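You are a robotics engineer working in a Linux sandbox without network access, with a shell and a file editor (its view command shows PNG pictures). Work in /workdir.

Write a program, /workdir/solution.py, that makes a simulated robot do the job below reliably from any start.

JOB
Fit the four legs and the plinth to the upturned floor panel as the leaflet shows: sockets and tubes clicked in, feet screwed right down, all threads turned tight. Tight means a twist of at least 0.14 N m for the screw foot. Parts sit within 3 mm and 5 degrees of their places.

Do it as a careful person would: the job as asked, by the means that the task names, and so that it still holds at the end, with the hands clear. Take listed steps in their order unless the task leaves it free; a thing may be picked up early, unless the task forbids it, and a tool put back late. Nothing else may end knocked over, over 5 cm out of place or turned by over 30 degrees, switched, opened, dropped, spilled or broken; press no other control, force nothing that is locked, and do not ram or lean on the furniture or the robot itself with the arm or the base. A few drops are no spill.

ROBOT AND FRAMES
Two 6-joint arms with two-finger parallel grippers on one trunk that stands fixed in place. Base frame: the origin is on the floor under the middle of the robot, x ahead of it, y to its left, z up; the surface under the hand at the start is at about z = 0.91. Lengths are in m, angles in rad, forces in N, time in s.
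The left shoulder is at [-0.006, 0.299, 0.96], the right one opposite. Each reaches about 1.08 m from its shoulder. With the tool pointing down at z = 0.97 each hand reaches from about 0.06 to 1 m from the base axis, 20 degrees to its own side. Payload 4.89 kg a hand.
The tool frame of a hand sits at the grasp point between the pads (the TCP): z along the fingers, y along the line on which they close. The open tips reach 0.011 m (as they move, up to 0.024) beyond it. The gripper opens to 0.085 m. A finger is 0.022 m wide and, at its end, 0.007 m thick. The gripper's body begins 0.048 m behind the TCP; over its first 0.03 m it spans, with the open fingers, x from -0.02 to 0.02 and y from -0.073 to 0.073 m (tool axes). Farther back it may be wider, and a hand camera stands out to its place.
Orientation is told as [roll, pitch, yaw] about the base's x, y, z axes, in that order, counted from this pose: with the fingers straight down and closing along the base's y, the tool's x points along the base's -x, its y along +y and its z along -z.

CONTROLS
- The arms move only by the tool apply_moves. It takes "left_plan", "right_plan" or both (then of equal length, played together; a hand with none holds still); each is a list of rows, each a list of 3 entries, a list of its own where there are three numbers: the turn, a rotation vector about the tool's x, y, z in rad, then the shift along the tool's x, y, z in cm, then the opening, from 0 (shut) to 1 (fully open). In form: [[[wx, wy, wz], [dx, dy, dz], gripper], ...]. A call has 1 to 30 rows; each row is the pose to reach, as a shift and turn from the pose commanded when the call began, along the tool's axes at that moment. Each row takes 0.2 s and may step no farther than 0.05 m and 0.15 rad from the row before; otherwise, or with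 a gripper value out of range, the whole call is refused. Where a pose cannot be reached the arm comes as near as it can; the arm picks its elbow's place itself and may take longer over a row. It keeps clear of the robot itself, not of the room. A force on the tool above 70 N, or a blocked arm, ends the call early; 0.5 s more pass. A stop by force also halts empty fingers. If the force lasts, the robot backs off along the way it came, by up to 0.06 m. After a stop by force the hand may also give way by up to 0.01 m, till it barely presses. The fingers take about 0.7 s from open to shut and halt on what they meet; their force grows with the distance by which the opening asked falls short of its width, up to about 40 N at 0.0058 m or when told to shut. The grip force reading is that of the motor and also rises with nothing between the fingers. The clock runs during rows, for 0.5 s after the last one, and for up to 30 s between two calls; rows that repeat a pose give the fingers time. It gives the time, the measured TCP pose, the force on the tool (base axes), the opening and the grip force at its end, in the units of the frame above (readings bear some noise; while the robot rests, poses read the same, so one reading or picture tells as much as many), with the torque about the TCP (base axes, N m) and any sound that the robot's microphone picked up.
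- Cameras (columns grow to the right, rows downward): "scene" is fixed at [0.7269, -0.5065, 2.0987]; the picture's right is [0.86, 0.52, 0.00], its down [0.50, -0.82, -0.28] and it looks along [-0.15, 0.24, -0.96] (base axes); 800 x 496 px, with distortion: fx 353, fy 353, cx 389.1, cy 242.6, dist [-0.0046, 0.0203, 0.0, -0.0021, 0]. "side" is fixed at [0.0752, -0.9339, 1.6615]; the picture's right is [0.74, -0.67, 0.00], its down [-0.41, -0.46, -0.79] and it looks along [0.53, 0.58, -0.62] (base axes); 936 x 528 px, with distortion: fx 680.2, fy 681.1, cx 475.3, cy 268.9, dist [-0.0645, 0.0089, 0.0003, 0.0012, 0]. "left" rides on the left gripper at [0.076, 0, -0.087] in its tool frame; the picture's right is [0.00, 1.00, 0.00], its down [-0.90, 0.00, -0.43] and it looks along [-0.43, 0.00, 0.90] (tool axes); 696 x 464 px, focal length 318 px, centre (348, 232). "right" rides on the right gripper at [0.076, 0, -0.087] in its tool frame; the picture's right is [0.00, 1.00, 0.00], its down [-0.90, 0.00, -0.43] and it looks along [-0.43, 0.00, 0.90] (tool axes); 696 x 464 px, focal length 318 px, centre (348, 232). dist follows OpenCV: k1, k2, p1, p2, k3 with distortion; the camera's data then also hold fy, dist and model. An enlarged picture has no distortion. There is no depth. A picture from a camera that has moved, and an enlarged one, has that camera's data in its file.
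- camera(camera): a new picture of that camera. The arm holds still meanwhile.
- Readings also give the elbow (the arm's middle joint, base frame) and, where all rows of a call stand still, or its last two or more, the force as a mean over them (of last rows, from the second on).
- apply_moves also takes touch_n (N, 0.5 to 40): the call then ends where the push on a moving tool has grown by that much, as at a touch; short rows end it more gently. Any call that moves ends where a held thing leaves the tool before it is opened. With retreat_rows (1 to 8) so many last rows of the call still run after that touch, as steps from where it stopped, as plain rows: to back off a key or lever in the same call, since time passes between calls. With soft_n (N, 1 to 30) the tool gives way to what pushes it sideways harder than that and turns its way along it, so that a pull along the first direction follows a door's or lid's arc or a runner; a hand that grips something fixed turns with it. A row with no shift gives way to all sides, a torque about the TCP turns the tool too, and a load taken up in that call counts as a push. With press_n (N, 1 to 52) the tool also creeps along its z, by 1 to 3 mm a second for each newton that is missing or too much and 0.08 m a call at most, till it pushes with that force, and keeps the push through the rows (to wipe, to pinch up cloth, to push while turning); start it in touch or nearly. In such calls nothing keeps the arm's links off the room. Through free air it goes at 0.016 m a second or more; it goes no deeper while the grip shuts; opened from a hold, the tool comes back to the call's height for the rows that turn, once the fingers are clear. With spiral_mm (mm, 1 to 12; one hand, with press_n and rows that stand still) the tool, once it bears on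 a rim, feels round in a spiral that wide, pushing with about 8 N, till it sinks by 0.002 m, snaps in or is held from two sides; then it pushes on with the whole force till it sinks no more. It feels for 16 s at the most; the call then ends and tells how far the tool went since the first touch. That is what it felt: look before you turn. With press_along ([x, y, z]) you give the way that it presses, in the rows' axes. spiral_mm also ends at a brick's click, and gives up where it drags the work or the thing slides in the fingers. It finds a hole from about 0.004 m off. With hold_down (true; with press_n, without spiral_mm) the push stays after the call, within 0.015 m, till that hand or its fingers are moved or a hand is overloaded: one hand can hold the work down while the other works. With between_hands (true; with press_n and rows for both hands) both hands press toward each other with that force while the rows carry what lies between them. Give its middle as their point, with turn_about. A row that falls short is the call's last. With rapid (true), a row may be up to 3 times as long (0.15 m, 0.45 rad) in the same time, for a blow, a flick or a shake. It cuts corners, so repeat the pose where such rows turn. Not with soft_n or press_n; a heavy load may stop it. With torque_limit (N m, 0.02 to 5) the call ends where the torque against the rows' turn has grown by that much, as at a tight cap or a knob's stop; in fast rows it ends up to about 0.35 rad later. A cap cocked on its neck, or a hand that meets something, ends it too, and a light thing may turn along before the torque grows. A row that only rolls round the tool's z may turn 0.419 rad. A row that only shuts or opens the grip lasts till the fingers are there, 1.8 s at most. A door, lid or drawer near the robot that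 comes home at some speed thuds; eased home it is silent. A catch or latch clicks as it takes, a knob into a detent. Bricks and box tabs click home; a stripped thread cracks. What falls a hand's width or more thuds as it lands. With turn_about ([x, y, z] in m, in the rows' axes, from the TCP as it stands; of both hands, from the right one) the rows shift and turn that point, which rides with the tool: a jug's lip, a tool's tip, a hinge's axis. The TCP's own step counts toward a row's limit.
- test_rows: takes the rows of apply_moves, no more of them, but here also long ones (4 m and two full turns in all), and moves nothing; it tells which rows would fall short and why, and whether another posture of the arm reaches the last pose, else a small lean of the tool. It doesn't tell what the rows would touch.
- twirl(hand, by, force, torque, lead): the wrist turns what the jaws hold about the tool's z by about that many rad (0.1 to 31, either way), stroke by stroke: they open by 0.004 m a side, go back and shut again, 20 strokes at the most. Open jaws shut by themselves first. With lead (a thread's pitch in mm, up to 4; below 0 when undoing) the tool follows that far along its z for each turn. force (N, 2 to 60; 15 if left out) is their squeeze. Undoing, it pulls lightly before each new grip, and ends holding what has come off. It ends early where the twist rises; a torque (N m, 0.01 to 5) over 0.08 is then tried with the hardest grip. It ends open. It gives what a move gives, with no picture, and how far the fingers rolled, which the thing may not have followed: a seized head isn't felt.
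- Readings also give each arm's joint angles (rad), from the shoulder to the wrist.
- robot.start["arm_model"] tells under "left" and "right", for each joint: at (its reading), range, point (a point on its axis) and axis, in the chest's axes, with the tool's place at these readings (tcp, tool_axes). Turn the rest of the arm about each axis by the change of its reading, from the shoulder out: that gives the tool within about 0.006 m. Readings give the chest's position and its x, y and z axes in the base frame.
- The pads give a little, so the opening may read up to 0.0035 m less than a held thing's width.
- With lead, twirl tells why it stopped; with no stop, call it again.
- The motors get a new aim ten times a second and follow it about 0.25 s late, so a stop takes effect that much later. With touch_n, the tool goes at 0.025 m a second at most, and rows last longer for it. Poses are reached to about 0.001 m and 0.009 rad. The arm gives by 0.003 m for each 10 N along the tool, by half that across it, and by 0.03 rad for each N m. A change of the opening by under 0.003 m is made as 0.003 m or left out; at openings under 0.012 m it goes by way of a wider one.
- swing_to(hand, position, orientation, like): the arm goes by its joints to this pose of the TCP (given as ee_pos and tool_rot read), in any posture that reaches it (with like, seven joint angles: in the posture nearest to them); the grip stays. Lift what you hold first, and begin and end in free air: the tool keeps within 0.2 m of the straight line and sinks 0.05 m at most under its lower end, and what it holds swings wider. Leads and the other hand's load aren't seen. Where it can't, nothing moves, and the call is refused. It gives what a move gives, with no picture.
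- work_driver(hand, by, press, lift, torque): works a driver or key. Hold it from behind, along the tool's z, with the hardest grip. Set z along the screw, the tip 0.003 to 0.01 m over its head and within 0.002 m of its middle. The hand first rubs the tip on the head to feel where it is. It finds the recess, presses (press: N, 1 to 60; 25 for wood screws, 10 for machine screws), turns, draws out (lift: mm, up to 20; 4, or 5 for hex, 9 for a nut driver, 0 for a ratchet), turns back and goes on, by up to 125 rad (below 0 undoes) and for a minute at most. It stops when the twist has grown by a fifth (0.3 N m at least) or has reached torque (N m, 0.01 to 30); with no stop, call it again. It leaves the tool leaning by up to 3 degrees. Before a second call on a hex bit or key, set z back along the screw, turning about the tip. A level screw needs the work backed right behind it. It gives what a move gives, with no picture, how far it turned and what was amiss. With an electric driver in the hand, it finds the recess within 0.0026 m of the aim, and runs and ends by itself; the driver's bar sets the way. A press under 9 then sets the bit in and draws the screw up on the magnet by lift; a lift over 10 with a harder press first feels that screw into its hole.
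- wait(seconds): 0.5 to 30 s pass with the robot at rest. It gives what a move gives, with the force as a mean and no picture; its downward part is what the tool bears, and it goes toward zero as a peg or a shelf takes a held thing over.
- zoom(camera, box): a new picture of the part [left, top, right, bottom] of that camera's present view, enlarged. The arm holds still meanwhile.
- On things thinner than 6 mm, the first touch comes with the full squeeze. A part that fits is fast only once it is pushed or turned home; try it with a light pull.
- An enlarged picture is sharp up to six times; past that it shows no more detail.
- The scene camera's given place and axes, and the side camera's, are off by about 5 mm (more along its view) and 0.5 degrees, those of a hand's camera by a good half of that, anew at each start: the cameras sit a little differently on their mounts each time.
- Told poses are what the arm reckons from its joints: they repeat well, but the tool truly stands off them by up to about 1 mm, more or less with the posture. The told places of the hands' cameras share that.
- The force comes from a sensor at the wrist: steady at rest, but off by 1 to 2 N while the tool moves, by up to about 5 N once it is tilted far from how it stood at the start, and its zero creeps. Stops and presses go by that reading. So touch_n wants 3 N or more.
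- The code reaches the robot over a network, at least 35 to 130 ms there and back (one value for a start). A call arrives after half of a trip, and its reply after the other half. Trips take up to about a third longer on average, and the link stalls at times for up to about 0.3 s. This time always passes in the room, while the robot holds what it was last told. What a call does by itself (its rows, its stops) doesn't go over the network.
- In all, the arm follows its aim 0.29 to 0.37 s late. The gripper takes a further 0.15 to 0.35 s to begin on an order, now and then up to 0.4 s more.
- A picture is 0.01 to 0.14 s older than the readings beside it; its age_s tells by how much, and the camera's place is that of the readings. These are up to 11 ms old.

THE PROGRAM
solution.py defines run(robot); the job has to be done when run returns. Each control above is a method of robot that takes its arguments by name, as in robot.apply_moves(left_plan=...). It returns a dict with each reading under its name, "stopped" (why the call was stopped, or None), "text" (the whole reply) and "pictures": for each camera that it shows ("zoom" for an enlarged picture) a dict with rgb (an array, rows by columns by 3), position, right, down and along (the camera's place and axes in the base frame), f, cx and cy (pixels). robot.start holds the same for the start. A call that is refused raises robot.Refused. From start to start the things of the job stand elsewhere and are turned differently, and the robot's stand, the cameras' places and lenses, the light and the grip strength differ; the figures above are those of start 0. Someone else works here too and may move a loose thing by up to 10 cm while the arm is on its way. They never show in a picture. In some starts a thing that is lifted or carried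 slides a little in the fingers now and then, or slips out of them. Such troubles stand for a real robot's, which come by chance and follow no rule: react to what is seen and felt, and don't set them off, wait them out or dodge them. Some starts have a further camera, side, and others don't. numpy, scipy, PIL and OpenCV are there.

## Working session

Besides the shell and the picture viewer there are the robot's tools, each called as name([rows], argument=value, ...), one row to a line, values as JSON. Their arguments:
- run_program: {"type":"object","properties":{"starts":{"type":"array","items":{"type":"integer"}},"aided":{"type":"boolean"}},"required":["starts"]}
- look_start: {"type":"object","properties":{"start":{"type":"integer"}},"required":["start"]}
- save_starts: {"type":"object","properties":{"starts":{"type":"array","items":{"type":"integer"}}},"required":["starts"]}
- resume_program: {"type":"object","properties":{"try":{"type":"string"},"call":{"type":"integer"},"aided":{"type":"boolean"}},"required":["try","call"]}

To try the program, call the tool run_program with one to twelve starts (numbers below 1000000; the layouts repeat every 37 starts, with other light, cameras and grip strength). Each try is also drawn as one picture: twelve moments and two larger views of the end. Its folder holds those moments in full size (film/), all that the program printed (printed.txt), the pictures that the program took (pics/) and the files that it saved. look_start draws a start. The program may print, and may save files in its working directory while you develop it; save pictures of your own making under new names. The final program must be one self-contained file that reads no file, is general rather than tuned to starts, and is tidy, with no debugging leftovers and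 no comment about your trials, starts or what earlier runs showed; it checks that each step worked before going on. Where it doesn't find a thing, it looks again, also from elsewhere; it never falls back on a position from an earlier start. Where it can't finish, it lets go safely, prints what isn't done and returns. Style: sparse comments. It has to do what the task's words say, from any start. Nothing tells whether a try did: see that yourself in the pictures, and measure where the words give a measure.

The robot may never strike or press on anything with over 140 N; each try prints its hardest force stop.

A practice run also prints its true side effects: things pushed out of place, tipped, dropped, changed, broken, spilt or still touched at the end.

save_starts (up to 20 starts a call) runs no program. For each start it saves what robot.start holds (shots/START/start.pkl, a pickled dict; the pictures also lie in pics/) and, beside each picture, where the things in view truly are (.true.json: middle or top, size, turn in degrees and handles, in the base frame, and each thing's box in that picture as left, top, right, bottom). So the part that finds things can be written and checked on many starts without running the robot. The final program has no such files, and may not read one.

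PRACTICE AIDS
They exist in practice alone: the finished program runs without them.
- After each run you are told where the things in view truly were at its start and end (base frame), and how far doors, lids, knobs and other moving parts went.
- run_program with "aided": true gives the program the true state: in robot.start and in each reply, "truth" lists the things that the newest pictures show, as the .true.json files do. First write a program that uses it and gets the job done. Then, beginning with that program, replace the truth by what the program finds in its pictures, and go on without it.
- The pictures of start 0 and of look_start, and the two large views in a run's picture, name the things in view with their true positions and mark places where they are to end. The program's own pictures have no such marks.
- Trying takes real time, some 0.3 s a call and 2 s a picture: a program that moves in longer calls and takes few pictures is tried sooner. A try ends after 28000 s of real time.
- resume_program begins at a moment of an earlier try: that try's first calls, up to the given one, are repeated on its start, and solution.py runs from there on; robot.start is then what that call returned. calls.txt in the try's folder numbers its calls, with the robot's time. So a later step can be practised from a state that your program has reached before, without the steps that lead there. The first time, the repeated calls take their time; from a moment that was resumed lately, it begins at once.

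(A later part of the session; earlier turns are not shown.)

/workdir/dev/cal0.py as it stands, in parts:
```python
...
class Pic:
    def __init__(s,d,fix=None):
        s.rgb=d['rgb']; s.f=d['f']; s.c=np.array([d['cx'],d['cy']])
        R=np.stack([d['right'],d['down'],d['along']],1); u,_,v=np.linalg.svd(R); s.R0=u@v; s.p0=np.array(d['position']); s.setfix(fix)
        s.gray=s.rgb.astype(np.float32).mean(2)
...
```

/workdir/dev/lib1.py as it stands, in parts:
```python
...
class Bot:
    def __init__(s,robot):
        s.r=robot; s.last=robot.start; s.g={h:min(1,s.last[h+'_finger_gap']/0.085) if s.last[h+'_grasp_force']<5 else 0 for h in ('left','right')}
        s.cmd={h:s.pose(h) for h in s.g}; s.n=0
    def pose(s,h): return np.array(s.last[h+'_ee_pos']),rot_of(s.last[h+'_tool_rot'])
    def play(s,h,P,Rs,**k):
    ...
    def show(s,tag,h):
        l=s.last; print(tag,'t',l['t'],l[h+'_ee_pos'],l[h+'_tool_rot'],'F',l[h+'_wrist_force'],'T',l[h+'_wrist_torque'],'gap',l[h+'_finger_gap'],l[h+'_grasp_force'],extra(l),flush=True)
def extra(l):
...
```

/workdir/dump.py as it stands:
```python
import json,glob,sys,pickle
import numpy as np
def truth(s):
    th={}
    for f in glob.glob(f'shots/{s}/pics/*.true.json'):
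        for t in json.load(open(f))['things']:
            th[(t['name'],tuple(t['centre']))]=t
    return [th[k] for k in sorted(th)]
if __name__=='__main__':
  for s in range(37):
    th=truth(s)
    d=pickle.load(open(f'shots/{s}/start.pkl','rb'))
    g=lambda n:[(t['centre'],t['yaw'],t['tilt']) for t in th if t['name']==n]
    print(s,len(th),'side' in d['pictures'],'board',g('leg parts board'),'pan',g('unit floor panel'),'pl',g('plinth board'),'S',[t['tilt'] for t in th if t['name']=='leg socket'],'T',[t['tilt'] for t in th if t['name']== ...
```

View /workdir/pics/m.png

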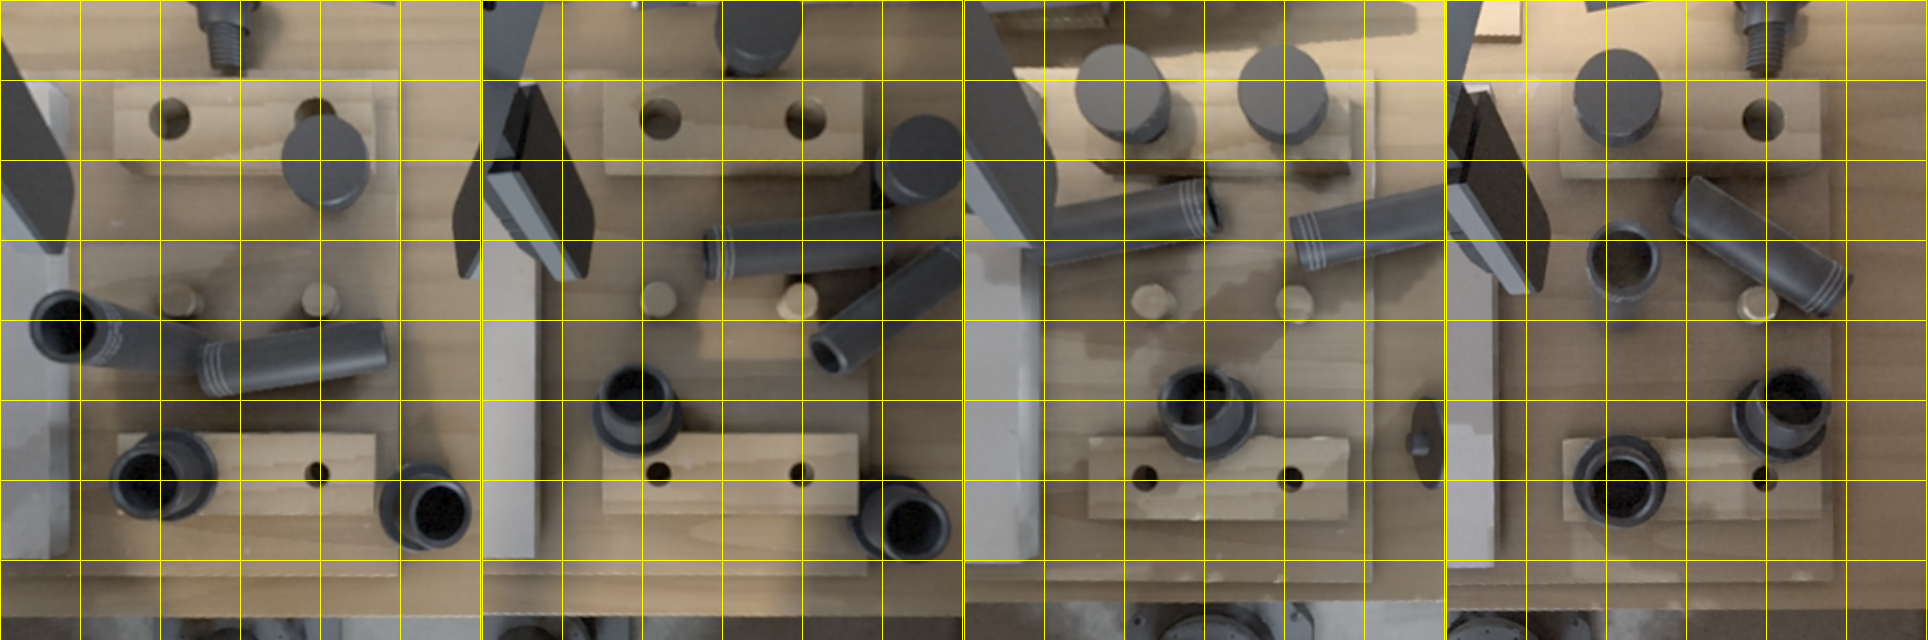

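```bash
mkdir -p /workdir/src; cd /workdir
cat > src/a_geometry.py <<'EOF'
"""Fits sockets, tubes, plinth and feet to the upturned floor panel, in the leaflet's order."""
import itertools
from functools import cached_property

import cv2
import numpy as np
from scipy.spatial.transform import Rotation

EX, EY, EZ = np.eye(3)
rad = np.radians
norm = np.linalg.norm


class Mishap(Exception):
    """A step that did not work and may be tried again."""


# ---------------------------------------------------------------- geometry

def unit(v):
    return v / np.maximum(norm(v, axis=-1, keepdims=True), 1e-12)


def pose(p=(0, 0, 0), R=np.eye(3)):
    p = np.asarray(p, float)
    T = np.zeros(np.broadcast_shapes(p.shape[:-1], R.shape[:-2]) + (4, 4))
    T[..., :3, :3], T[..., :3, 3], T[..., 3, 3] = R, p, 1
    return T


def turn(axis, angle=1.0):
    v = np.asarray(angle, float)[..., None] * axis
    return pose(R=Rotation.from_rotvec(v.reshape(-1, 3)).as_matrix().reshape(v.shape + (3,)))


def along(axis, distance):
    return pose(np.asarray(distance, float)[..., None] * axis)


def inv(T):
    return np.linalg.inv(T)


def place(T, points):
    return points @ np.swapaxes(T[..., :3, :3], -1, -2) + T[..., None, :3, 3]


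def rotvec(T):
    return Rotation.from_matrix(T[..., :3, :3]).as_rotvec()


def axes(z, x):
    y = unit(np.cross(z, x))
    return np.stack(np.broadcast_arrays(np.cross(y, unit(z)), y, unit(z)), -1)


def heading(angle):
    return np.stack([np.cos(angle), np.sin(angle), np.zeros_like(angle)], -1)


def leaning(tilt, azimuth):
    return np.sin(tilt)[..., None] * heading(azimuth) + np.cos(tilt)[..., None] * EZ


def level(T):
    return pose(T[:3, 3]) @ turn(EZ, np.arctan2(T[1, 0], T[0, 0]))


def grid(*ranges):
    return np.stack(np.meshgrid(*ranges, indexing='ij'), -1).reshape(-1, len(ranges)).astype(float)


def span(half, step):
    n = round(half / step)
    return np.arange(-n, n + 1) * step


class Solid:
    """A box (three half sizes) or an upright cylinder (radius, half height)."""

    def __init__(self, centre, half):
        self.centre, self.half = np.array(centre, float), np.array(half, float)
        if len(half) == 3:
            self.corners = self.centre + grid([-1, 1], [-1, 1], [-1, 1]) * self.half
        else:
            rim = heading(np.arange(32) * np.pi / 16) * half[0] * 1.003
            self.corners = self.centre + np.r_[rim - half[1] * EZ, rim + half[1] * EZ]

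    def distance(self, points):
        q = np.abs(points - self.centre)
        if len(self.half) == 2:
            q = np.stack([np.hypot(q[..., 0], q[..., 1]), q[..., 2]], -1)
        q = q - self.half
        return norm(np.maximum(q, 0), axis=-1) + np.minimum(q.max(-1), 0)


class Shape:
    """Solids to keep clear of, convex pieces to be seen, and the tone that they are told by."""

    def __init__(self, name, solids, tone='dark', pieces=None):
        self.name, self.solids, self.tone = name, solids, tone
        self.pieces = pieces or [s.corners for s in solids]
        self.corners = np.concatenate(self.pieces)
        self.middle = (self.corners.min(0) + self.corners.max(0)) / 2
        self.height = self.corners[:, 2].max()

    def distance(self, points):
        return np.min([s.distance(points) for s in self.solids], 0)

    @cached_property
    def balls(self):
        balls = []
        for s in self.solids:
            r = min(s.half.min(), 0.008)
            sizes = s.half[[0, 0, 1]] if len(s.half) == 2 else s.half
            points = s.centre + grid(*[np.linspace(r - h, h - r, 1 + int(min(h, 0.1) / 0.008)) for h in sizes])
            points = np.unique(points[s.distance(points) < -0.6 * r].round(5), axis=0)
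            balls.append(np.c_[points, np.full(len(points), r)])
        return np.concatenate(balls)


class Body:
    def __init__(self, shape, T):
        self.shape, self.T = shape, T

    @property
    def middle(self):
        return place(self.T, self.shape.middle[None])[0]

    def distance(self, points):
        return self.shape.distance(place(inv(self.T), points))


def turned(name, *sections):
    return Shape(name, [Solid((0, 0, (a + b) / 2), (r, (b - a) / 2)) for r, a, b in sections])


def clip_pieces(side):
    arc = heading(rad(np.linspace(-130, 130, 14)))
    ring = [np.array([d * r + z * EZ for d in arc[i:i + 2] for r in (0.0172, 0.021) for z in (-0.008, 0.008)])
            for i in range(13)]
    mount = [Solid((0.036, 0, 0), (0.016, 0.006, 0.006)), Solid((0.0525, 0, 0), (0.0015, 0.020, 0.014))]
    return [piece + side * CLIP_Y * EY + CLIP_Z * EZ for piece in ring + [s.corners for s in mount]]


# Parts have their origin at the end that goes in first. The panel's origin is the middle of its
# top, x towards FRONT. The plinth's lies under the point between its clips, x towards its board.
TABLE_Z, TRAY_Z, PANEL_Z = 0.910, 0.919, 0.937
HOLES = np.array([(x, y, 0) for x in (0.0448, -0.1055) for y in (0.130, -0.130)])
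CLIP_Y, CLIP_Z, BOARD_X, BOARD_TOP = 0.130, 0.0705, 0.062, 0.145
SOCKET = turned('socket', (0.0071, 0, 0.010), (0.029, 0.010, 0.0165), (0.02075, 0.0165, 0.043))
TUBE = turned('tube', (0.0155, 0, 0.114))
FOOT = turned('foot', (0.01165, 0, 0.020), (0.01575, 0.020, 0.037), (0.0245, 0.037, 0.051))
PARTS = (SOCKET, TUBE, FOOT)
SEAT = {SOCKET: -0.010, TUBE: 0.006, FOOT: 0.0995}
PANEL = Shape('panel', [Solid((0, 0, -0.009), (0.150, 0.182, 0.009))], 'grey')
BORES = Shape('holes', [Solid(h, (0.0075, 0)) for h in HOLES])
BOARD = Shape('board', [Solid((BOARD_X, 0, BOARD_TOP / 2), (0.008, 0.2, BOARD_TOP / 2))], 'grey')
CLIP = {side: Shape('clip', [Solid((0, side * CLIP_Y, CLIP_Z), (0.0205, 0.008)),
                             Solid((0.036, side * CLIP_Y, CLIP_Z), (0.018, 0.006, 0.006))], pieces=clip_pieces(side))
        for side in (1, -1)}
PLINTH = (BOARD, CLIP[1], CLIP[-1])
TRAY = Shape('tray', [Solid((0, 0, -0.0045), (0.1675, 0.4, 0.0045))]
             + [Solid((x, y, 0.009), (0.025, 0.08, 0.009)) for x in (0.123, -0.098) for y in (0.305, -0.305)]
             + [Solid((0.012, y, 0.011), (0.011, 0.011)) for y in (0.26, 0.35, -0.26, -0.35)])
LEAFLET = Shape('leaflet', [Solid((0.01, 0, 0.145), (0.02, 0.22, 0.155))], 'grey')
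SHELF = Body(Shape('shelf', [Solid((0, 0, 0), (0.2, 0.6, 0.05))]), pose((0, 0, 0.80)))

EOF
cat > src/b_arms.py <<'EOF'

# ---------------------------------------------------------------- arms

SHOULDER = np.array([0.06, -0.42, 0.96])
UPPER_ARM, FOREARM, WRIST_SIDE, WRIST_OUT, WRIST_TO_TCP = 0.425, 0.392, 0.134, 0.1, 0.242
JOINT_LOW = np.array([-1.4, -1.0, 0.14, -1.0, 0.25, -3.02])
JOINT_HIGH = np.array([1.6, 1.9, 2.75, 4.6, 2.85, 3.02])
FULL_GAP = 0.085


def tip_reach(gap):
    return np.interp(gap, [0.02, 0.041, 0.049, 0.061, 0.072, 0.085], [0.0245, 0.023, 0.022, 0.019, 0.016, 0.011])


def finger_balls(gap, side):
    tip, inner = tip_reach(gap), gap / 2
    pad = [(inner + 0.002, tip - d, 0.002) for d in (0.002, 0.010, 0.019, 0.028, 0.036)]
    back = [(inner + 0.005, tip - 0.002, 0.002)] + [(inner + 0.0115, tip - d, 0.002) for d in (0.008, 0.020, 0.032)]
    links = [(inner + 0.022, tip - 0.050, 0.010), (inner / 2 + 0.040, -0.072, 0.011)]
    return np.array([(x, side * y, z, r) for y, z, r in pad + back for x in (-0.009, 0, 0.009)]
                    + [(x, side * y, z, r) for y, z, r in links for x in (-0.009, 0.009)])


def hand_balls(gap):
    palm = [(x, y, -0.061, 0.013) for x in (-0.009, 0.009) for y in (-0.03, -0.01, 0.01, 0.03)]
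    body = [(0, 0, -0.112, 0.041)] + [(0, 0, -z, 0.046) for z in (0.145, 0.18, 0.21, 0.245, 0.27)]
    camera = [(0.082, y, -0.096, 0.028) for y in (-0.008, 0.008)] + [(0.055, 0, -0.12, 0.022)]
    return np.r_[finger_balls(gap, 1), finger_balls(gap, -1), palm + body + camera]


class Arm:
    def __init__(self, name, reading):
        self.name, self.side = name, 1 if name == 'left' else -1
        self.mirror = np.array([1, -self.side, 1])
        self.shoulder = SHOULDER * self.mirror
        self.opening, self.load, self.lens = FULL_GAP, [], np.zeros(6)
        self.read(reading)

    def read(self, reading):
        R = Rotation.from_euler('xyz', reading[self.name + '_tool_rot']).as_matrix() * [-1, 1, -1]
        self.T = pose(reading[self.name + '_ee_pos'], R)
        self.gap = reading[self.name + '_finger_gap']
        self.force = np.array(reading[self.name + '_wrist_force'])
        self.torque = np.array(reading[self.name + '_wrist_torque'])

    def solve(self, T):
        """The joint angles for tool poses, and whether these are within reach."""
        x, z, p = (T[..., :3, i] * self.mirror for i in (0, 2, 3))
        wrist = p - WRIST_TO_TCP * z - SHOULDER
        far = np.maximum(np.hypot(wrist[..., 0], wrist[..., 1]), WRIST_SIDE)
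        pan = np.arctan2(wrist[..., 1], wrist[..., 0]) - np.arcsin(WRIST_SIDE / far)
        ahead = heading(pan)
        pitch = np.arctan2(-(z * ahead).sum(-1), -z[..., 2])
        out = np.cos(pitch)[..., None] * ahead - np.sin(pitch)[..., None] * EZ
        wrist = wrist - WRIST_OUT * out
        u, v = (wrist * ahead).sum(-1), wrist[..., 2]
        elbow = np.arccos(np.clip((u * u + v * v - UPPER_ARM ** 2 - FOREARM ** 2) / (2 * UPPER_ARM * FOREARM), -1, 1))
        lift = np.arctan2(u, v) - np.arctan2(FOREARM * np.sin(elbow), UPPER_ARM + FOREARM * np.cos(elbow))
        swing = np.arccos(np.clip((z * np.cross(EZ, ahead)).sum(-1), -1, 1))
        roll = np.arctan2(-(np.cross(z, out) * x).sum(-1), -(out * x).sum(-1))
        q = np.stack([pan, lift, elbow, lift + elbow - pitch, swing, roll], -1)
        return q, ((q > JOINT_LOW) & (q < JOINT_HIGH)).all(-1)

    def forward(self, q):
        """The tool poses for joint angles, and balls that fill the arm's links."""
        pan, lift, elbow, bend, swing, roll = np.moveaxis(q, -1, 0)
        across, pitch = heading(pan + np.pi / 2), lift + elbow - bend
        joint = SHOULDER + UPPER_ARM * leaning(lift, pan)
        end = joint + FOREARM * leaning(lift + elbow, pan)
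        out = leaning(pitch + np.pi / 2, pan)
        wrist = end + WRIST_SIDE * across + WRIST_OUT * out
        z = np.cos(swing)[..., None] * across - np.sin(swing)[..., None] * leaning(pitch, pan)
        x = -np.cos(roll)[..., None] * out - np.sin(roll)[..., None] * np.cross(z, out)
        links = [(SHOULDER + 0.138 * across, joint + 0.138 * across, 0.068, 6), (joint, joint, 0.075, 1),
                 (joint, end, 0.052, 9), (end - 0.015 * across, end + 0.09 * across, 0.05, 4),
                 (wrist - 0.125 * out, wrist - 0.04 * out, 0.05, 3)]
        balls = [np.concatenate([(a + t * (b - a)) * self.mirror, np.full(pan.shape + (1,), r)], -1)
                 for a, b, r, n in links for t in np.linspace(0, 1, n)]
        return pose((wrist + WRIST_TO_TCP * z) * self.mirror, axes(z * self.mirror, x * self.mirror)), np.stack(balls, -2)

    def balls(self, T, gap, load=()):
        local = np.concatenate([hand_balls(gap)] + [np.c_[place(b.T, b.shape.balls[:, :3]), b.shape.balls[:, 3]] for b in load])
        hand = np.concatenate([place(T, local[:, :3]), np.broadcast_to(local[:, 3:], T.shape[:-2] + (len(local), 1))], -1)
        return hand, self.forward(self.solve(T)[0])[1]

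    def bulk(self, T=None):
        return np.concatenate(self.balls(self.T if T is None else T, self.gap, self.load))

    def clearance(self, T, gap, bodies, bulk=None, load=()):
        """The least distance to the bodies, the table and the other arm's bulk; -1 out of reach."""
        shape, T = T.shape[:-2], T.reshape(-1, 4, 4)
        result = np.full(len(T), -1.0)
        within = np.flatnonzero(self.solve(T)[1])
        for part in np.array_split(within, 1 + len(within) // 400) if len(within) else ():
            hand, links = self.balls(T[part], gap, load)
            balls = np.concatenate([hand, links], 1)
            points, radii = balls[..., :3], balls[..., 3]
            room = np.where(points[..., 0] > 0.3, points[..., 2] - TABLE_Z - radii, 1)
            for body in bodies:
                corners = place(body.T, body.shape.corners)
                margin = radii[..., None] + 0.03
                near = ((points > corners.min(0) - margin) & (points < corners.max(0) + margin)).all(-1)
                if near.any():
                    room[near] = np.minimum(room[near], body.distance(points[near]) - radii[near])
            least = np.minimum(room.min(1), ball_gap(hand[:, hand[0, :, 3] > 0.009], links[:, :15]))
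            if bulk is not None:
                least = np.minimum(least, ball_gap(balls, bulk[None]) - 0.005)
            result[part] = np.minimum(least, 0.03)
        return result.reshape(shape)

    def trace(self, waypoints):
        """Rows for a way that is straight in the joints between the waypoints."""
        q = self.solve(np.array(waypoints))[0]
        fine = np.concatenate([np.linspace(a, b, 60) for a, b in zip(q, q[1:])])
        T = self.forward(fine)[0]
        steps = inv(T[:-1]) @ T[1:]
        rows = np.r_[0, np.cumsum(np.maximum(norm(steps[:, :3, 3], axis=1) / 0.046, norm(rotvec(steps), axis=1) / 0.135))]
        marks = np.linspace(0, rows[-1], 2 * max(1, int(np.ceil(rows[-1]))) + 1)
        return self.forward(np.stack([np.interp(marks, rows, joint) for joint in fine.T], -1))[0]

    def raised(self, T, height):
        """The pose that much higher, drawn towards the shoulder as far as the reach asks."""
        inward = unit((self.shoulder - T[:3, 3]) * [1, 1, 0])
        options = along(inward, np.arange(0, 0.3, 0.015)) @ along(EZ, height) @ T
        return options[self.solve(options)[1].argmax()]

    @property
    def rest(self):
        return pose((0.36, 0.56 * self.side, 1.26), axes(-EZ, -EX))


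def ball_gap(a, b):
    pa, pb = a[..., :3], b[..., :3]
    square = (pa * pa).sum(-1)[..., None] + (pb * pb).sum(-1)[..., None, :] - 2 * pa @ np.swapaxes(pb, -1, -2)
    return (np.sqrt(np.maximum(square, 0)) - a[..., 3:] - b[..., None, :, 3]).min((-1, -2))


def line(a, b, step=0.04, angle=0.13):
    change = inv(a) @ b
    count = max(norm(change[:3, 3]) / step, norm(rotvec(change)) / angle, 1)
    t = np.linspace(0, 1, int(np.ceil(count)) + 1)[1:]
    return a @ along(change[:3, 3], t) @ turn(rotvec(change), t)

EOF
cat > src/c_vision.py <<'EOF'

# ---------------------------------------------------------------- pictures

CAMERA = pose((0.076, 0, -0.087), axes(np.array([-0.4309, 0, 0.9024]), EY))


def soft(x):
    return 0.5 + 0.5 * np.tanh(x)


def nudge(T, change):
    return T @ pose(change[:3]) @ turn(change[3:])


class Picture:
    def __init__(self, data, arm=None):
        self.rgb = data['rgb'].astype(np.float32)
        self.size = np.array(self.rgb.shape[1::-1])
        self.f = np.array([data['f'], data.get('fy', data['f'])])
        self.centre = np.array([data['cx'], data['cy']]) - 0.5
        self.dist = data.get('dist')
        self.told = pose(data['position'], axes(np.array(data['along']), np.array(data['right'])))
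        self.arm = arm
        self.aim(arm.lens if arm else np.zeros(6))
        self.fingers = np.zeros(self.rgb.shape[:2], np.uint8)
        if arm:
            tool = self.told @ inv(CAMERA)
            for side in (1, -1):
                balls = finger_balls(arm.gap, side)
                boxes = balls[:, None, :3] + grid([-1, 1], [-1, 1], [-1, 1]) * (balls[:, None, 3:] + 0.0015)
                for group in (boxes[:27], boxes[[12, 14, 24, 26, 27, 28]], boxes[27:]):
                    self.paint(self.fingers, place(tool, group.reshape(-1, 3)))
            self.paint(self.fingers, place(tool, Solid((0, 0, -0.055), (0.021, 0.06, 0.009)).corners))

    def aim(self, lens):
        self.T = nudge(self.told, lens)
        self.eye = self.T[:3, 3]

    def project(self, points):
        v = (points - self.eye) @ self.T[:3, :3]
        xy = v[..., :2] / np.maximum(v[..., 2:], 0.01)
        if self.dist is not None:
            k1, k2, p1, p2, k3 = self.dist
            r2 = np.minimum((xy * xy).sum(-1, keepdims=True), 2)
            xy = xy * (1 + r2 * (k1 + r2 * (k2 + r2 * k3)) + 2 * (xy @ [p2, p1])[..., None]) + r2 * [p2, p1]
        return xy * self.f + self.centre

    def scale(self, point):
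        return self.f[0] / max((point - self.eye) @ self.T[:3, 2], 0.02)

    def paint(self, mask, corners):
        uv = np.clip(self.project(corners), -4000, 4000)
        cv2.fillConvexPoly(mask, cv2.convexHull((uv * 16).astype(np.int32)), 1, shift=4)

    def cover(self, bodies):
        mask = np.zeros_like(self.fingers)
        for body in bodies:
            for piece in body.shape.pieces:
                self.paint(mask, place(body.T, piece))
        return mask

    def pick(self, image, uv, outside=0):
        u, v = np.rint(uv[..., 0]).astype(int), np.rint(uv[..., 1]).astype(int)
        inside = (u >= 0) & (v >= 0) & (u < self.size[0]) & (v < self.size[1])
        return np.where(inside, image[v * inside, u * inside], outside)

    def sample(self, image, uv):
        return cv2.remap(image, uv.astype(np.float32), None, cv2.INTER_LINEAR, borderMode=cv2.BORDER_REPLICATE)

    def shows(self, points):
        return self.pick(self.fingers, self.project(points), 1) == 0

    @cached_property
    def warmth(self):
        """Red over blue: high on wood, low on everything that belongs to the job."""
        smooth = np.log(cv2.GaussianBlur(self.rgb, (0, 0), 1.2) + 6)
        return smooth[..., 0] - smooth[..., 2]

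    @cached_property
    def tones(self):
        """For each tone, an image that rises on leaving a thing, and the rise of a clear edge."""
        red, _, blue = np.moveaxis(cv2.GaussianBlur(self.rgb, (0, 0), 0.8), -1, 0)
        dark = red - 0.4 * blue
        return {'dark': (dark, 0.05 * cv2.GaussianBlur(red + 15, (0, 0), 3)),
                'grey': (self.warmth, np.full_like(dark, 0.05))}

    def outline(self, body, hidden):
        """Points on the body's visible outline, and its outward direction there in the picture."""
        points, normals = [], []
        for piece in body.shape.pieces:
            corners = place(body.T, piece)
            uv = self.project(corners)
            hull = cv2.convexHull(uv.astype(np.float32), returnPoints=False)[:, 0]
            side = uv[np.roll(hull, -1)] - uv[hull]
            length = np.r_[0, np.cumsum(norm(side, axis=1))]
            marks = (np.arange(count := int(np.clip(length[-1] / 3, 4, 240))) + 0.5) * length[-1] / count
            i = np.minimum(np.searchsorted(length, marks) - 1, len(hull) - 1)
            t = ((marks - length[i]) / np.maximum(length[i + 1] - length[i], 1e-9))[:, None]
            points.append(corners[hull[i]] * (1 - t) + corners[np.roll(hull, -1)[i]] * t)
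            normals.append(unit(side[i][:, ::-1] * [1, -1]))
        points, normals = np.concatenate(points), np.concatenate(normals)
        uv = self.project(points)
        free = self.pick(self.cover([body]), uv + 2.5 * normals) == 0
        for offset in (-3, 0, 4):
            free &= self.pick(hidden, uv + offset * normals, 1) == 0
        return points[free], normals[free]

    def edges(self, body, hidden, reach):
        """Outline points, their normals, how far out the edge lies (px) and how clear it is."""
        points, normals = self.outline(body, hidden)
        if len(points) < 5:
            return None
        image, clear = self.tones[body.shape.tone]
        uv, offsets = self.project(points), span(reach + 1, 0.5)
        profile = self.sample(image, uv[:, None] + offsets[:, None] * normals[:, None])
        rise, offsets = profile[:, 2:] - profile[:, :-2], offsets[1:-1]
        peaks = (rise[:, 1:-1] >= rise[:, :-2]) & (rise[:, 1:-1] > rise[:, 2:])
        best = 1 + (peaks * rise[:, 1:-1].clip(0) * np.exp(-(offsets[1:-1] / reach) ** 2)).argmax(1)
        before, top, after = (rise[np.arange(len(best)), best + k] for k in (-1, 0, 1))
        found = offsets[best] + np.clip(0.25 * (after - before) / np.maximum(2 * top - before - after, 1e-6), -0.5, 0.5)
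        return points, normals, found, np.clip(top / self.pick(clear, uv, 1), 0, 1) * peaks.any(1)


def robust_step(J, offsets, weights, drift, spread, scatter):
    """The change that explains the offsets best, with outliers discounted and a prior spread."""
    J, step = J * spread, np.zeros(len(spread))
    for width in (3 * scatter, 1.5 * scatter, scatter, scatter):
        w = weights / (1 + ((offsets - J @ step) / width) ** 2) / 2
        step = np.linalg.solve(J.T @ (J * w[:, None]) + np.eye(len(spread)), J.T @ (w * offsets) - drift / spread)
    return step * spread


def edge_slopes(picture, points, normals, frame):
    """How far the outline moves outward in the picture for each shift and turn in the frame."""
    directions = frame[:3, :3].T[:, None]
    moves = np.concatenate([np.broadcast_to(directions, (3, len(points), 3)), np.cross(directions, points - frame[:3, 3])])
    return ((picture.project(points + 1e-5 * moves) - picture.project(points)) * normals).sum(-1).T / 1e-5


def fit(pictures, shapes, T, spread, others=(), reaches=(0.008, 0.005, 0.003, 0.002), frame=None):
    """Moves the shapes' pose onto their edges; gives it and the share of the outline that agrees.

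    spread: how far the pose may shift along and turn about the frame's axes.
    """
    if frame is None:
        frame = pose(place(T, shapes[0].middle[None])[0])
    offset, drift, spread = inv(frame) @ T, np.zeros(6), np.maximum(spread, 1e-6)
    hidden = [p.fingers | p.cover(others) for p in pictures]
    agreement = 0
    for reach in reaches:
        T, rows = nudge(frame, drift) @ offset, []
        for picture, mask in zip(pictures, hidden):
            pixels = float(np.clip(reach * picture.scale(frame[:3, 3]), 2, 30))
            for shape in shapes:
                darker = [Body(s, T) for s in shapes if s.tone == 'dark' and shape.tone != 'dark']
                found = picture.edges(Body(shape, T), mask | picture.cover(darker) if darker else mask, pixels)
                if found:
                    J = edge_slopes(picture, found[0], found[1], pose(drift[:3] @ frame[:3, :3].T) @ frame)
                    rows.append(np.c_[J, found[2], found[3], np.full(len(J), max(pixels / 4, 0.6))])
        if not rows:
            return T, 0
        rows = np.concatenate(rows)
        step = robust_step(rows[:, :6], rows[:, 6], rows[:, 7], drift, spread, rows[:, 8])
        drift = drift + step
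        miss = rows[:, 6] - rows[:, :6] @ step
        agreement = (rows[:, 7] * np.exp(-0.5 * (miss / (2 * rows[:, 8])) ** 2)).sum() / (len(rows) + 10)
    return nudge(frame, drift) @ offset, agreement


def calibrate(pictures, panel):
    """Finds how each hand camera sits on its mount, together with the panel, from the holes."""
    arms = list(dict.fromkeys(p.arm for p in pictures))
    spread = np.r_[[0.01, 0.01, 1e-6, 1e-6, 1e-6, 0.03], np.tile([0.003] * 3 + [0.006] * 3, len(arms))]
    drift = np.zeros(len(spread))
    for shape, reach in [(PANEL, 12), (PANEL, 8), (PANEL, 5), (BORES, 5), (BORES, 3), (BORES, 2), (BORES, 2)]:
        blocks = []
        for picture in pictures:
            found = picture.edges(Body(shape, nudge(panel, drift[:6])), picture.fingers, reach)
            if found:
                J, column = np.zeros((len(found[0]), len(spread))), 6 + 6 * arms.index(picture.arm)
                J[:, :6] = edge_slopes(picture, found[0], found[1], panel)
                J[:, column:column + 6] = -edge_slopes(picture, found[0], found[1], picture.T)
                blocks.append(np.c_[J, found[2], found[3]])
        if not blocks:
            return panel, 0
        rows = np.concatenate(blocks)
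        bias = np.median(rows[:, -2]) if shape is BORES else 0
        drift += robust_step(rows[:, :-2], rows[:, -2] - bias, rows[:, -1], drift, spread, reach / 4)
        for i, arm in enumerate(arms):
            arm.lens = drift[6 + 6 * i:12 + 6 * i].copy()
        for picture in pictures:
            picture.aim(picture.arm.lens)
    return nudge(panel, drift[:6]), np.mean(rows[:, -1] * (np.abs(rows[:, -2] - bias) < 1))


def plate_search(pictures, corner, sides, poses, band):
    """The pose at which a grey rectangle stands out best against wood, and how well it does."""
    t = np.linspace(0.06, 0.94, 10)[:, None]
    a, b = np.array(sides)
    rim = corner + np.array([t * a, t * a + b, t * b, t * b + a])
    outward = np.array([-unit(b), unit(b), -unit(a), unit(a)])[:, None] * band
    scores = np.zeros(len(poses))
    for part in np.array_split(np.arange(len(poses)), 1 + len(poses) // 4000):
        inner, outer = (place(poses[part], (rim + k * outward).reshape(-1, 3)) for k in (-1, 1))
        for p in pictures:
            warmth = np.where(p.fingers, np.nan, p.warmth)
            contrast = p.pick(warmth, p.project(outer), np.nan) - p.pick(warmth, p.project(inner), np.nan)
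            scores[part] += np.nan_to_num(np.clip(contrast / 0.3, -1, 1)).mean(1) / len(pictures)
    return poses[scores.argmax()], scores.max()


def layouts(T, dx, dy, yaw):
    g = grid(dx, dy, yaw)
    return pose(T[:3, 3] + g * [1, 1, 0]) @ turn(EZ, g[:, 2]) @ pose(R=T[:3, :3])


def find_panel(pictures, near, reach, swing):
    corner, sides = np.array([-0.150, -0.182, 0]), (0.300 * EX, 0.364 * EY)
    T, _ = plate_search(pictures, corner, sides, layouts(near, span(reach, 0.015), span(reach, 0.015), span(swing, 0.1)), 0.016)
    T, score = plate_search(pictures, corner, sides, layouts(T, span(0.015, 0.003), span(0.015, 0.003), span(0.1, 0.02)), 0.007)
    return T, score


def blue_bar(pictures, panel):
    """How much bluer than the panel the place of the bar beside FRONT is."""
    strip = grid(np.arange(0.110, 0.145, 0.001), np.r_[-0.14:-0.06:0.005, 0.06:0.14:0.005], [0])
    total = 0
    for p in pictures:
        uv = p.project(place(panel, strip))
        warmth = np.where(p.shows(place(panel, strip)), p.pick(p.warmth, uv), 0).reshape(35, -1)
        total += (np.median(warmth, 0) - warmth.min(0)).mean()
    return total


def find_tray(pictures, panel):
    """The tray lies about under the panel; its holders show as light blocks with dark holes."""
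    holes = grid([0.123, -0.098], [0.26, 0.35, -0.26, -0.35], [0.017])
    rims = holes[:, None] + heading(np.arange(8) * np.pi / 4) * 0.019
    poses = layouts(pose(panel[:3, 3] * [1, 1, 0] + TRAY_Z * EZ), span(0.11, 0.003), span(0.11, 0.003), span(0.06, 0.015))
    scores = np.zeros(len(poses))
    ground = grid(span(0.36, 0.002), span(0.54, 0.002), [0])
    views = []
    for p in pictures:
        points = ground + panel[:3, 3]
        red = np.log(p.pick(cv2.GaussianBlur(p.rgb[..., 0], (0, 0), 1), p.project(points)) + 8)
        red = red.reshape(361, -1).astype(np.float32)
        ring = np.min([np.roll(red, d, (0, 1)) for d in np.rint((rims[0] - holes[0])[:, :2] / 0.002).astype(int)], 0)
        views.append(np.where(p.shows(points).reshape(red.shape), np.clip(ring - red, 0, 0.5), 0))
    spots = cv2.GaussianBlur(np.sum(views, 0), (0, 0), 2)
    cells = np.rint((place(poses, holes)[..., :2] - panel[:2, 3] + [0.36, 0.54]) / 0.002).astype(int)
    scores = np.sqrt(spots[cells[..., 0], cells[..., 1]]).sum(1)
    return poses[(scores - 3 * norm(poses[:, :2, 3] - panel[:2, 3], axis=1)).argmax()]


def find_leaflet(pictures, panel):
    lean = turn(EY, 0.42)
    corner, sides = -0.21 * EY, (0.42 * EY, 0.29 * lean[:3, 2])
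    near = pose(panel[:3, 3] * [1, 1, 0] + [0.35, -0.5, TABLE_Z]) @ turn(EZ, -0.2)
    T, _ = plate_search(pictures, corner, sides, layouts(near, span(0.22, 0.015), span(0.22, 0.015), span(0.6, 0.08)), 0.02)
    return T @ lean

EOF
cat > src/d_cell.py <<'EOF'

# ---------------------------------------------------------------- moving and looking

class Cell:
    """The robot and what is known of its surroundings."""

    def __init__(self, robot):
        self.robot = robot
        self.arms = [Arm(name, robot.start) for name in ('left', 'right')]
        self.fixed_cameras = [name for name in ('scene', 'side') if name in robot.start['pictures']]
        self.furniture = [SHELF]
        self.panel = self.plinth = None
        self.loose = []
        self.fitted = {shape: set() for shape in PARTS}
        self.plinth_fitted = False
        self.sounds = ''

    def other(self, arm):
        return self.arms[arm is self.arms[0]]

    def seat(self, shape, hole):
        return self.panel @ pose(HOLES[hole] + SEAT[shape] * EZ)

    def legs(self, skip=()):
        return [Body(shape, self.seat(shape, hole)) for shape in PARTS for hole in self.fitted[shape]
                if (shape, hole) not in skip]

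    def plinth_bodies(self):
        T = self.panel @ along(EX, HOLES[0, 0]) if self.plinth_fitted else self.plinth
        return [] if T is None else [Body(shape, T) for shape in PLINTH]

    def bodies(self, skip=()):
        if self.panel is None:
            return self.furniture + [Body(Shape('unseen', [Solid((0, 0, 0), (0.5, 1, 0.08))]), pose((0.85, 0, 0.99)))]
        known = self.furniture + [Body(PANEL, self.panel)] + self.legs(skip) + self.loose + self.plinth_bodies()
        return [b for b in known if b not in skip and b.shape not in skip]

    def play(self, plans, **options):
        """Runs tool poses for one or both arms; tells why they were stopped, if they were."""
        done, count = 0, len(next(iter(plans.values())))
        while done < count:
            changes = {arm: inv(arm.T) @ np.asarray(poses[done:done + 30]) for arm, poses in plans.items()}
            angles = np.max([norm(rotvec(c), axis=1) for c in changes.values()], 0)
            rows = max(1, np.argmax(np.r_[angles > 2.7, True]))
            arguments = {arm.name + '_plan': [[rotvec(T).tolist(), (100 * T[:3, 3]).tolist(), min(arm.opening / FULL_GAP, 1)]
                                              for T in c[:rows]] for arm, c in changes.items()}
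            try:
                reply = self.robot.apply_moves(**arguments, **options)
            except self.robot.Refused as refusal:
                raise Mishap(f'a move was refused: {refusal}')
            self.note(reply)
            if reply['stopped']:
                return reply['stopped']
            done += rows
        return None

    def note(self, reply):
        for arm in self.arms:
            arm.read(reply)
        self.sounds += ' '.join(text for text in reply['text'].splitlines() if 'heard' in text)

    def move(self, arm, T, step=0.04, **options):
        return self.play({arm: line(arm.T, T, step)}, **options)

    def grip(self, opening, *arms):
        for arm in arms:
            arm.opening = float(opening)
        self.play({arm: [arm.T] for arm in arms})

    def route(self, arm, goal, skip=()):
        bodies, bulk = self.bodies(skip), self.other(arm).bulk()
        gap = arm.gap if arm.load else max(arm.gap, arm.opening)

        def room(T):
            return arm.clearance(T, gap, bodies, bulk, arm.load)

        ends = np.array([arm.T, goal])
        margins = np.minimum(room(ends) - 0.002, 0.02)
        if margins[1] < -0.5:
            return None
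        heights = (0, 0.05, 0.11, 0.18, 0.26)
        ways = [[arm.T] + [arm.raised(T, h) for T, h in zip(ends, pair) if h] + [goal]
                for pair in sorted(itertools.product(heights, heights), key=sum)]
        ways += [[arm.T, arm.raised(arm.T, h), pose((x, y * arm.side, 1.28), arm.rest[:3, :3]), arm.raised(goal, h), goal]
                 for h in (0.06, 0.15) for x, y in ((0.5, 0.3), (0.5, 0.05), (0.36, 0.56))]
        for wanted in (0.02, 0.008):
            for way in ways:
                T = arm.trace(way)
                away = norm(T[:, None, :3, 3] - ends[:, :3, 3], axis=2)
                if (room(T[1:]) >= np.minimum((margins + 0.15 * away).min(1), wanted)[1:]).all():
                    return T[2::2]
        return None

    def travel(self, arm, goal, skip=()):
        for _ in range(3):
            rows = self.route(arm, goal, skip)
            if rows is None and self.clear_away(self.other(arm)):
                rows = self.route(arm, goal, skip)
            if rows is None:
                raise Mishap(f'no free way for the {arm.name} hand')
            stopped = self.play({arm: rows})
            if stopped:
                raise Mishap(f'the {arm.name} hand was stopped on its way: {stopped}')
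            miss = inv(goal) @ arm.T
            if norm(miss[:3, 3]) < 0.008 and norm(rotvec(miss)) < 0.04:
                return
        raise Mishap(f'the {arm.name} hand did not get to its place')

    def clear_away(self, arm):
        if arm.load or norm(arm.T[:3, 3] - arm.rest[:3, 3]) < 0.02:
            return False
        rows = self.route(arm, arm.rest)
        return rows is not None and not self.play({arm: rows})

    def picture(self, arm):
        return Picture(self.robot.camera(camera=arm.name)['pictures'][arm.name], arm)

    def overview(self):
        return [Picture(self.robot.camera(camera=name)['pictures'][name]) for name in self.fixed_cameras]

    def look(self, arm, target, offset, across=None, pitch=0.2):
        """A picture of the target from about that offset, its long side best along across."""
        inward = unit((arm.shoulder - target) * [1, 1, 0])
        g = grid(np.arange(0, 0.36, 0.03), [0, 0.04, 0.09, -0.04], np.arange(24) * np.pi / 12)
        eyes = target + offset + g[:, :1] * inward + g[:, 1:2] * EZ
        cameras = pose(eyes, axes(target - eyes, heading(g[:, 2]))) @ turn(EX, -pitch)
        tools = cameras @ inv(CAMERA)
        q, within = arm.solve(tools)
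        cost = 12 * (g[:, 0] + np.abs(g[:, 1])) + 0.25 * np.abs(q - arm.solve(arm.T)[0]).max(1) + 2 * (1 + tools[:, 2, 2])
        if across is not None:
            cost += 2 * (1 - np.abs(cameras[:, :3, 0] @ across))
        order = [i for i in np.argsort(cost) if within[i]]
        other = self.other(arm)
        room = arm.clearance(tools[order], max(arm.gap, arm.opening), self.bodies(), other.bulk(None if other.load else other.rest), arm.load)
        if not (room > 0.02).any():
            return None
        self.travel(arm, tools[order[np.argmax(room > 0.02)]])
        return self.picture(arm)

    def views(self, arm, target, offsets, **options):
        pictures = [self.look(arm, target, np.array(offset), **options) for offset in offsets]
        return [p for p in pictures if p]

    def locate_panel(self):
        """Finds the panel and calibrates the hand cameras on it."""
        for arm in self.arms:
            self.clear_away(arm)
        middle = pose((0.68, 0, PANEL_Z))
        overview = self.overview()
        for attempt in range(3):
            pictures = self.views(self.arms[attempt % 2], middle[:3, 3], [(-0.2, 0, 0.45)], across=EY) if attempt else overview[:1]
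            panel, score = find_panel(pictures, middle, 0.3, np.pi / 2)
            if score < 0.4:
                continue
            pictures = []
            for arm in self.arms:
                self.clear_away(self.other(arm))
                for azimuth, back, height in ((0, 0.2, 0.24), (0, 0.06, 0.30), (1.4, 0.08, 0.26), (-1.4, 0.08, 0.26)):
                    ahead = heading(azimuth * arm.side)
                    pictures += self.views(arm, panel[:3, 3] - 0.03 * EX, [height * EZ - back * ahead], across=np.cross(EZ, ahead), pitch=0.1)
            panel, _ = find_panel(pictures, panel, 0.03, 0.1)
            panel = max((panel, panel @ turn(EZ, np.pi)), key=lambda T: blue_bar(pictures, T))
            panel, agreement = calibrate(pictures, panel)
            if agreement > 0.5:
                self.panel = panel
                self.furniture.append(Body(LEAFLET, find_leaflet(overview, panel)))
                return pictures + overview
        raise Mishap('the panel was not found')

EOF
cat > dev/collect.py <<'EOF'
import pickle,time
def run(robot):
    log=[]; cam=robot.camera
    class Rb:
        start=robot.start; Refused=robot.Refused
        def __getattr__(s,k): return getattr(robot,k)
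        def camera(s,camera):
            r=cam(camera=camera); a=[a for a in c.arms if a.name==camera]
            log.append(dict(cam=camera,data=r['pictures'][camera],truth=r.get('truth'),gap=a[0].gap if a else None,tag=tag[0])); return r
    tag=['panel']; c=Cell(Rb()); t0=time.process_time()
    try:
        c.locate_panel()
        print('panel',c.panel[:3,3].round(4),np.degrees(np.arctan2(c.panel[1,0],c.panel[0,0])).round(2),[(a.lens*1e3).round(1).tolist() for a in c.arms],'cpu',time.process_time()-t0)
        c.furniture.append(Body(Shape('unseen', [Solid((0, 0, 0), (0.5, 1, 0.08))]), pose((0.85, 0, 0.99))))
        for arm in c.arms[::-1]:
            tag[0]='side_'+arm.name; c.clear_away(c.other(arm)); s=arm.side
            c.views(arm,c.panel[:3,3]+[0,0.35*s,0],[(-0.17,0,0.33),(0,0.15*s,0.33),(0.12,0,0.33),(0,-0.17*s,0.33)],across=EX)
            tag[0]='plinth'
            c.views(arm,c.panel[:3,3]+[0.27,0.04,0.05],[(-0.28,0.1*s,0.28),(-0.05,0.22*s,0.3)])
    finally:
        pickle.dump(dict(log=log,panel=c.panel,lens={a.name:a.lens for a in c.arms},leaflet=c.furniture[1].T if len(c.furniture)>1 else None),open('data.pkl','wb'))
EOF
cat > t_tmp.py <<'EOF'
for f in 'a_geometry b_arms c_vision d_cell'.split(): exec(open(f'/workdir/src/{f}.py').read())
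import pickle,time
from dump import truth
for s in range(37):
    d=pickle.load(open(f'shots/{s}/start.pkl','rb')); c=Cell(type('R',(),dict(start=d)))
    e=max(abs(a.forward(a.solve(a.T)[0])[0]-a.T).max() for a in c.arms)
    t0=time.time(); r=[c.route(a,a.rest) for a in c.arms]; t1=time.time()
    P=[Picture(d['pictures']['scene'])]; T,sc=find_panel(P,pose((0.68,0,PANEL_Z)),0.3,np.pi/2); pa=[t for t in truth(s) if 'panel' in t['name']][0]
    print(s,f'{e:.0e}',[x if x is None else len(x) for x in r],round(t1-t0,2),((T[:2,3]-pa['centre'][:2])*1e3).round(),np.degrees(np.arctan2(T[1,0],T[0,0])).round(),round(sc,2),round(time.time()-t1,1))
EOF
python3 t_tmp.py
```

```text
0 1e-16 [11, 9] 0.02 [-2.  1.] 1.0 0.75 0.3
1 2e-16 [9, 9] 0.02 [-4.  0.] 0.0 0.97 0.3
2 1e-16 [2, 7] 0.02 [ 4. -4.] 0.0 0.94 0.3
3 1e-16 [9, 8] 0.02 [-16.  -9.] 0.0 0.93 0.3
4 2e-16 [10, 10] 0.02 [-4.  0.] -1.0 0.95 0.3
5 2e-16 [12, 7] 0.02 [-10.  -4.] 0.0 0.89 0.3
6 2e-16 [8, 9] 0.02 [  8. -12.] 0.0 0.8 0.3
7 2e-16 [11, 8] 0.02 [-5. -8.] 0.0 0.91 0.3
8 2e-16 [9, 11] 0.02 [ 2. -9.] 0.0 0.72 0.3
9 2e-16 [11, 6] 0.02 [ 2. -2.] 0.0 0.8 0.4
10 6e-17 [9, 10] 0.02 [12. 15.] 0.0 0.88 0.3
11 6e-17 [10, 8] 0.02 [-6.  2.] 0.0 0.86 0.3
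12 2e-16 [13, 7] 0.02 [-5. 16.] 1.0 0.87 0.3
13 6e-17 [11, 7] 0.02 [4. 3.] 0.0 0.82 0.3
14 2e-16 [10, 8] 0.02 [-16.   2.] 1.0 0.78 0.3
15 1e-16 [9, 9] 0.02 [1. 8.] 1.0 0.88 0.3
16 1e-16 [12, 8] 0.02 [  2. -14.] 0.0 0.96 0.3
17 2e-16 [10, 8] 0.02 [  0. -12.] 0.0 0.82 0.3
18 1e-16 [11, 8] 0.02 [13.  4.] 0.0 0.94 0.3
19 2e-16 [11, 6] 0.02 [-19.  -5.] 0.0 0.91 0.3
20 1e-16 [12, 7] 0.02 [-14.   1.] 0.0 0.89 0.3
21 1e-16 [11, 7] 0.02 [ 3. -2.] 1.0 0.94 0.3
22 1e-16 [11, 8] 0.02 [-10.  -1.] 0.0 0.94 0.3
23 6e-17 [12, 7] 0.02 [1. 0.] 0.0 0.98 0.3
24 2e-16 [9, 9] 0.02 [-1. -5.] 0.0 0.69 0.3
25 2e-16 [8, 10] 0.02 [ -3. -10.] 1.0 0.92 0.3
26 2e-16 [9, 9] 0.02 [-4. -4.] 1.0 0.92 0.3
27 2e-16 [11, 8] 0.02 [-25.  -7.] 0.0 0.73 0.3
28 1e-16 [13, 6] 0.02 [-10.   9.] 0.0 0.93 0.3
29 8e-17 [9, 11] 0.02 [-10. -17.] -91.0 0.89 0.3
30 2e-16 [12, 7] 0.02 [-15.  -7.] -1.0 0.87 0.3
31 2e-16 [8, 10] 0.02 [-8. -3.] 0.0 0.91 0.3
32 2e-16 [10, 7] 0.02 [-11. -17.] 0.0 0.76 0.3
33 2e-16 [9, 9] 0.02 [-3. -7.] 1.0 0.83 0.3
34 2e-16 [11, 8] 0.02 [  7. -13.] 0.0 0.92 0.3
35 6e-17 [12, 7] 0.02 [-9. -2.] 0.0 0.85 0.3
36 1e-16 [9, 9] 0.02 [-12.   6.] -1.0 0.88 0.3
```

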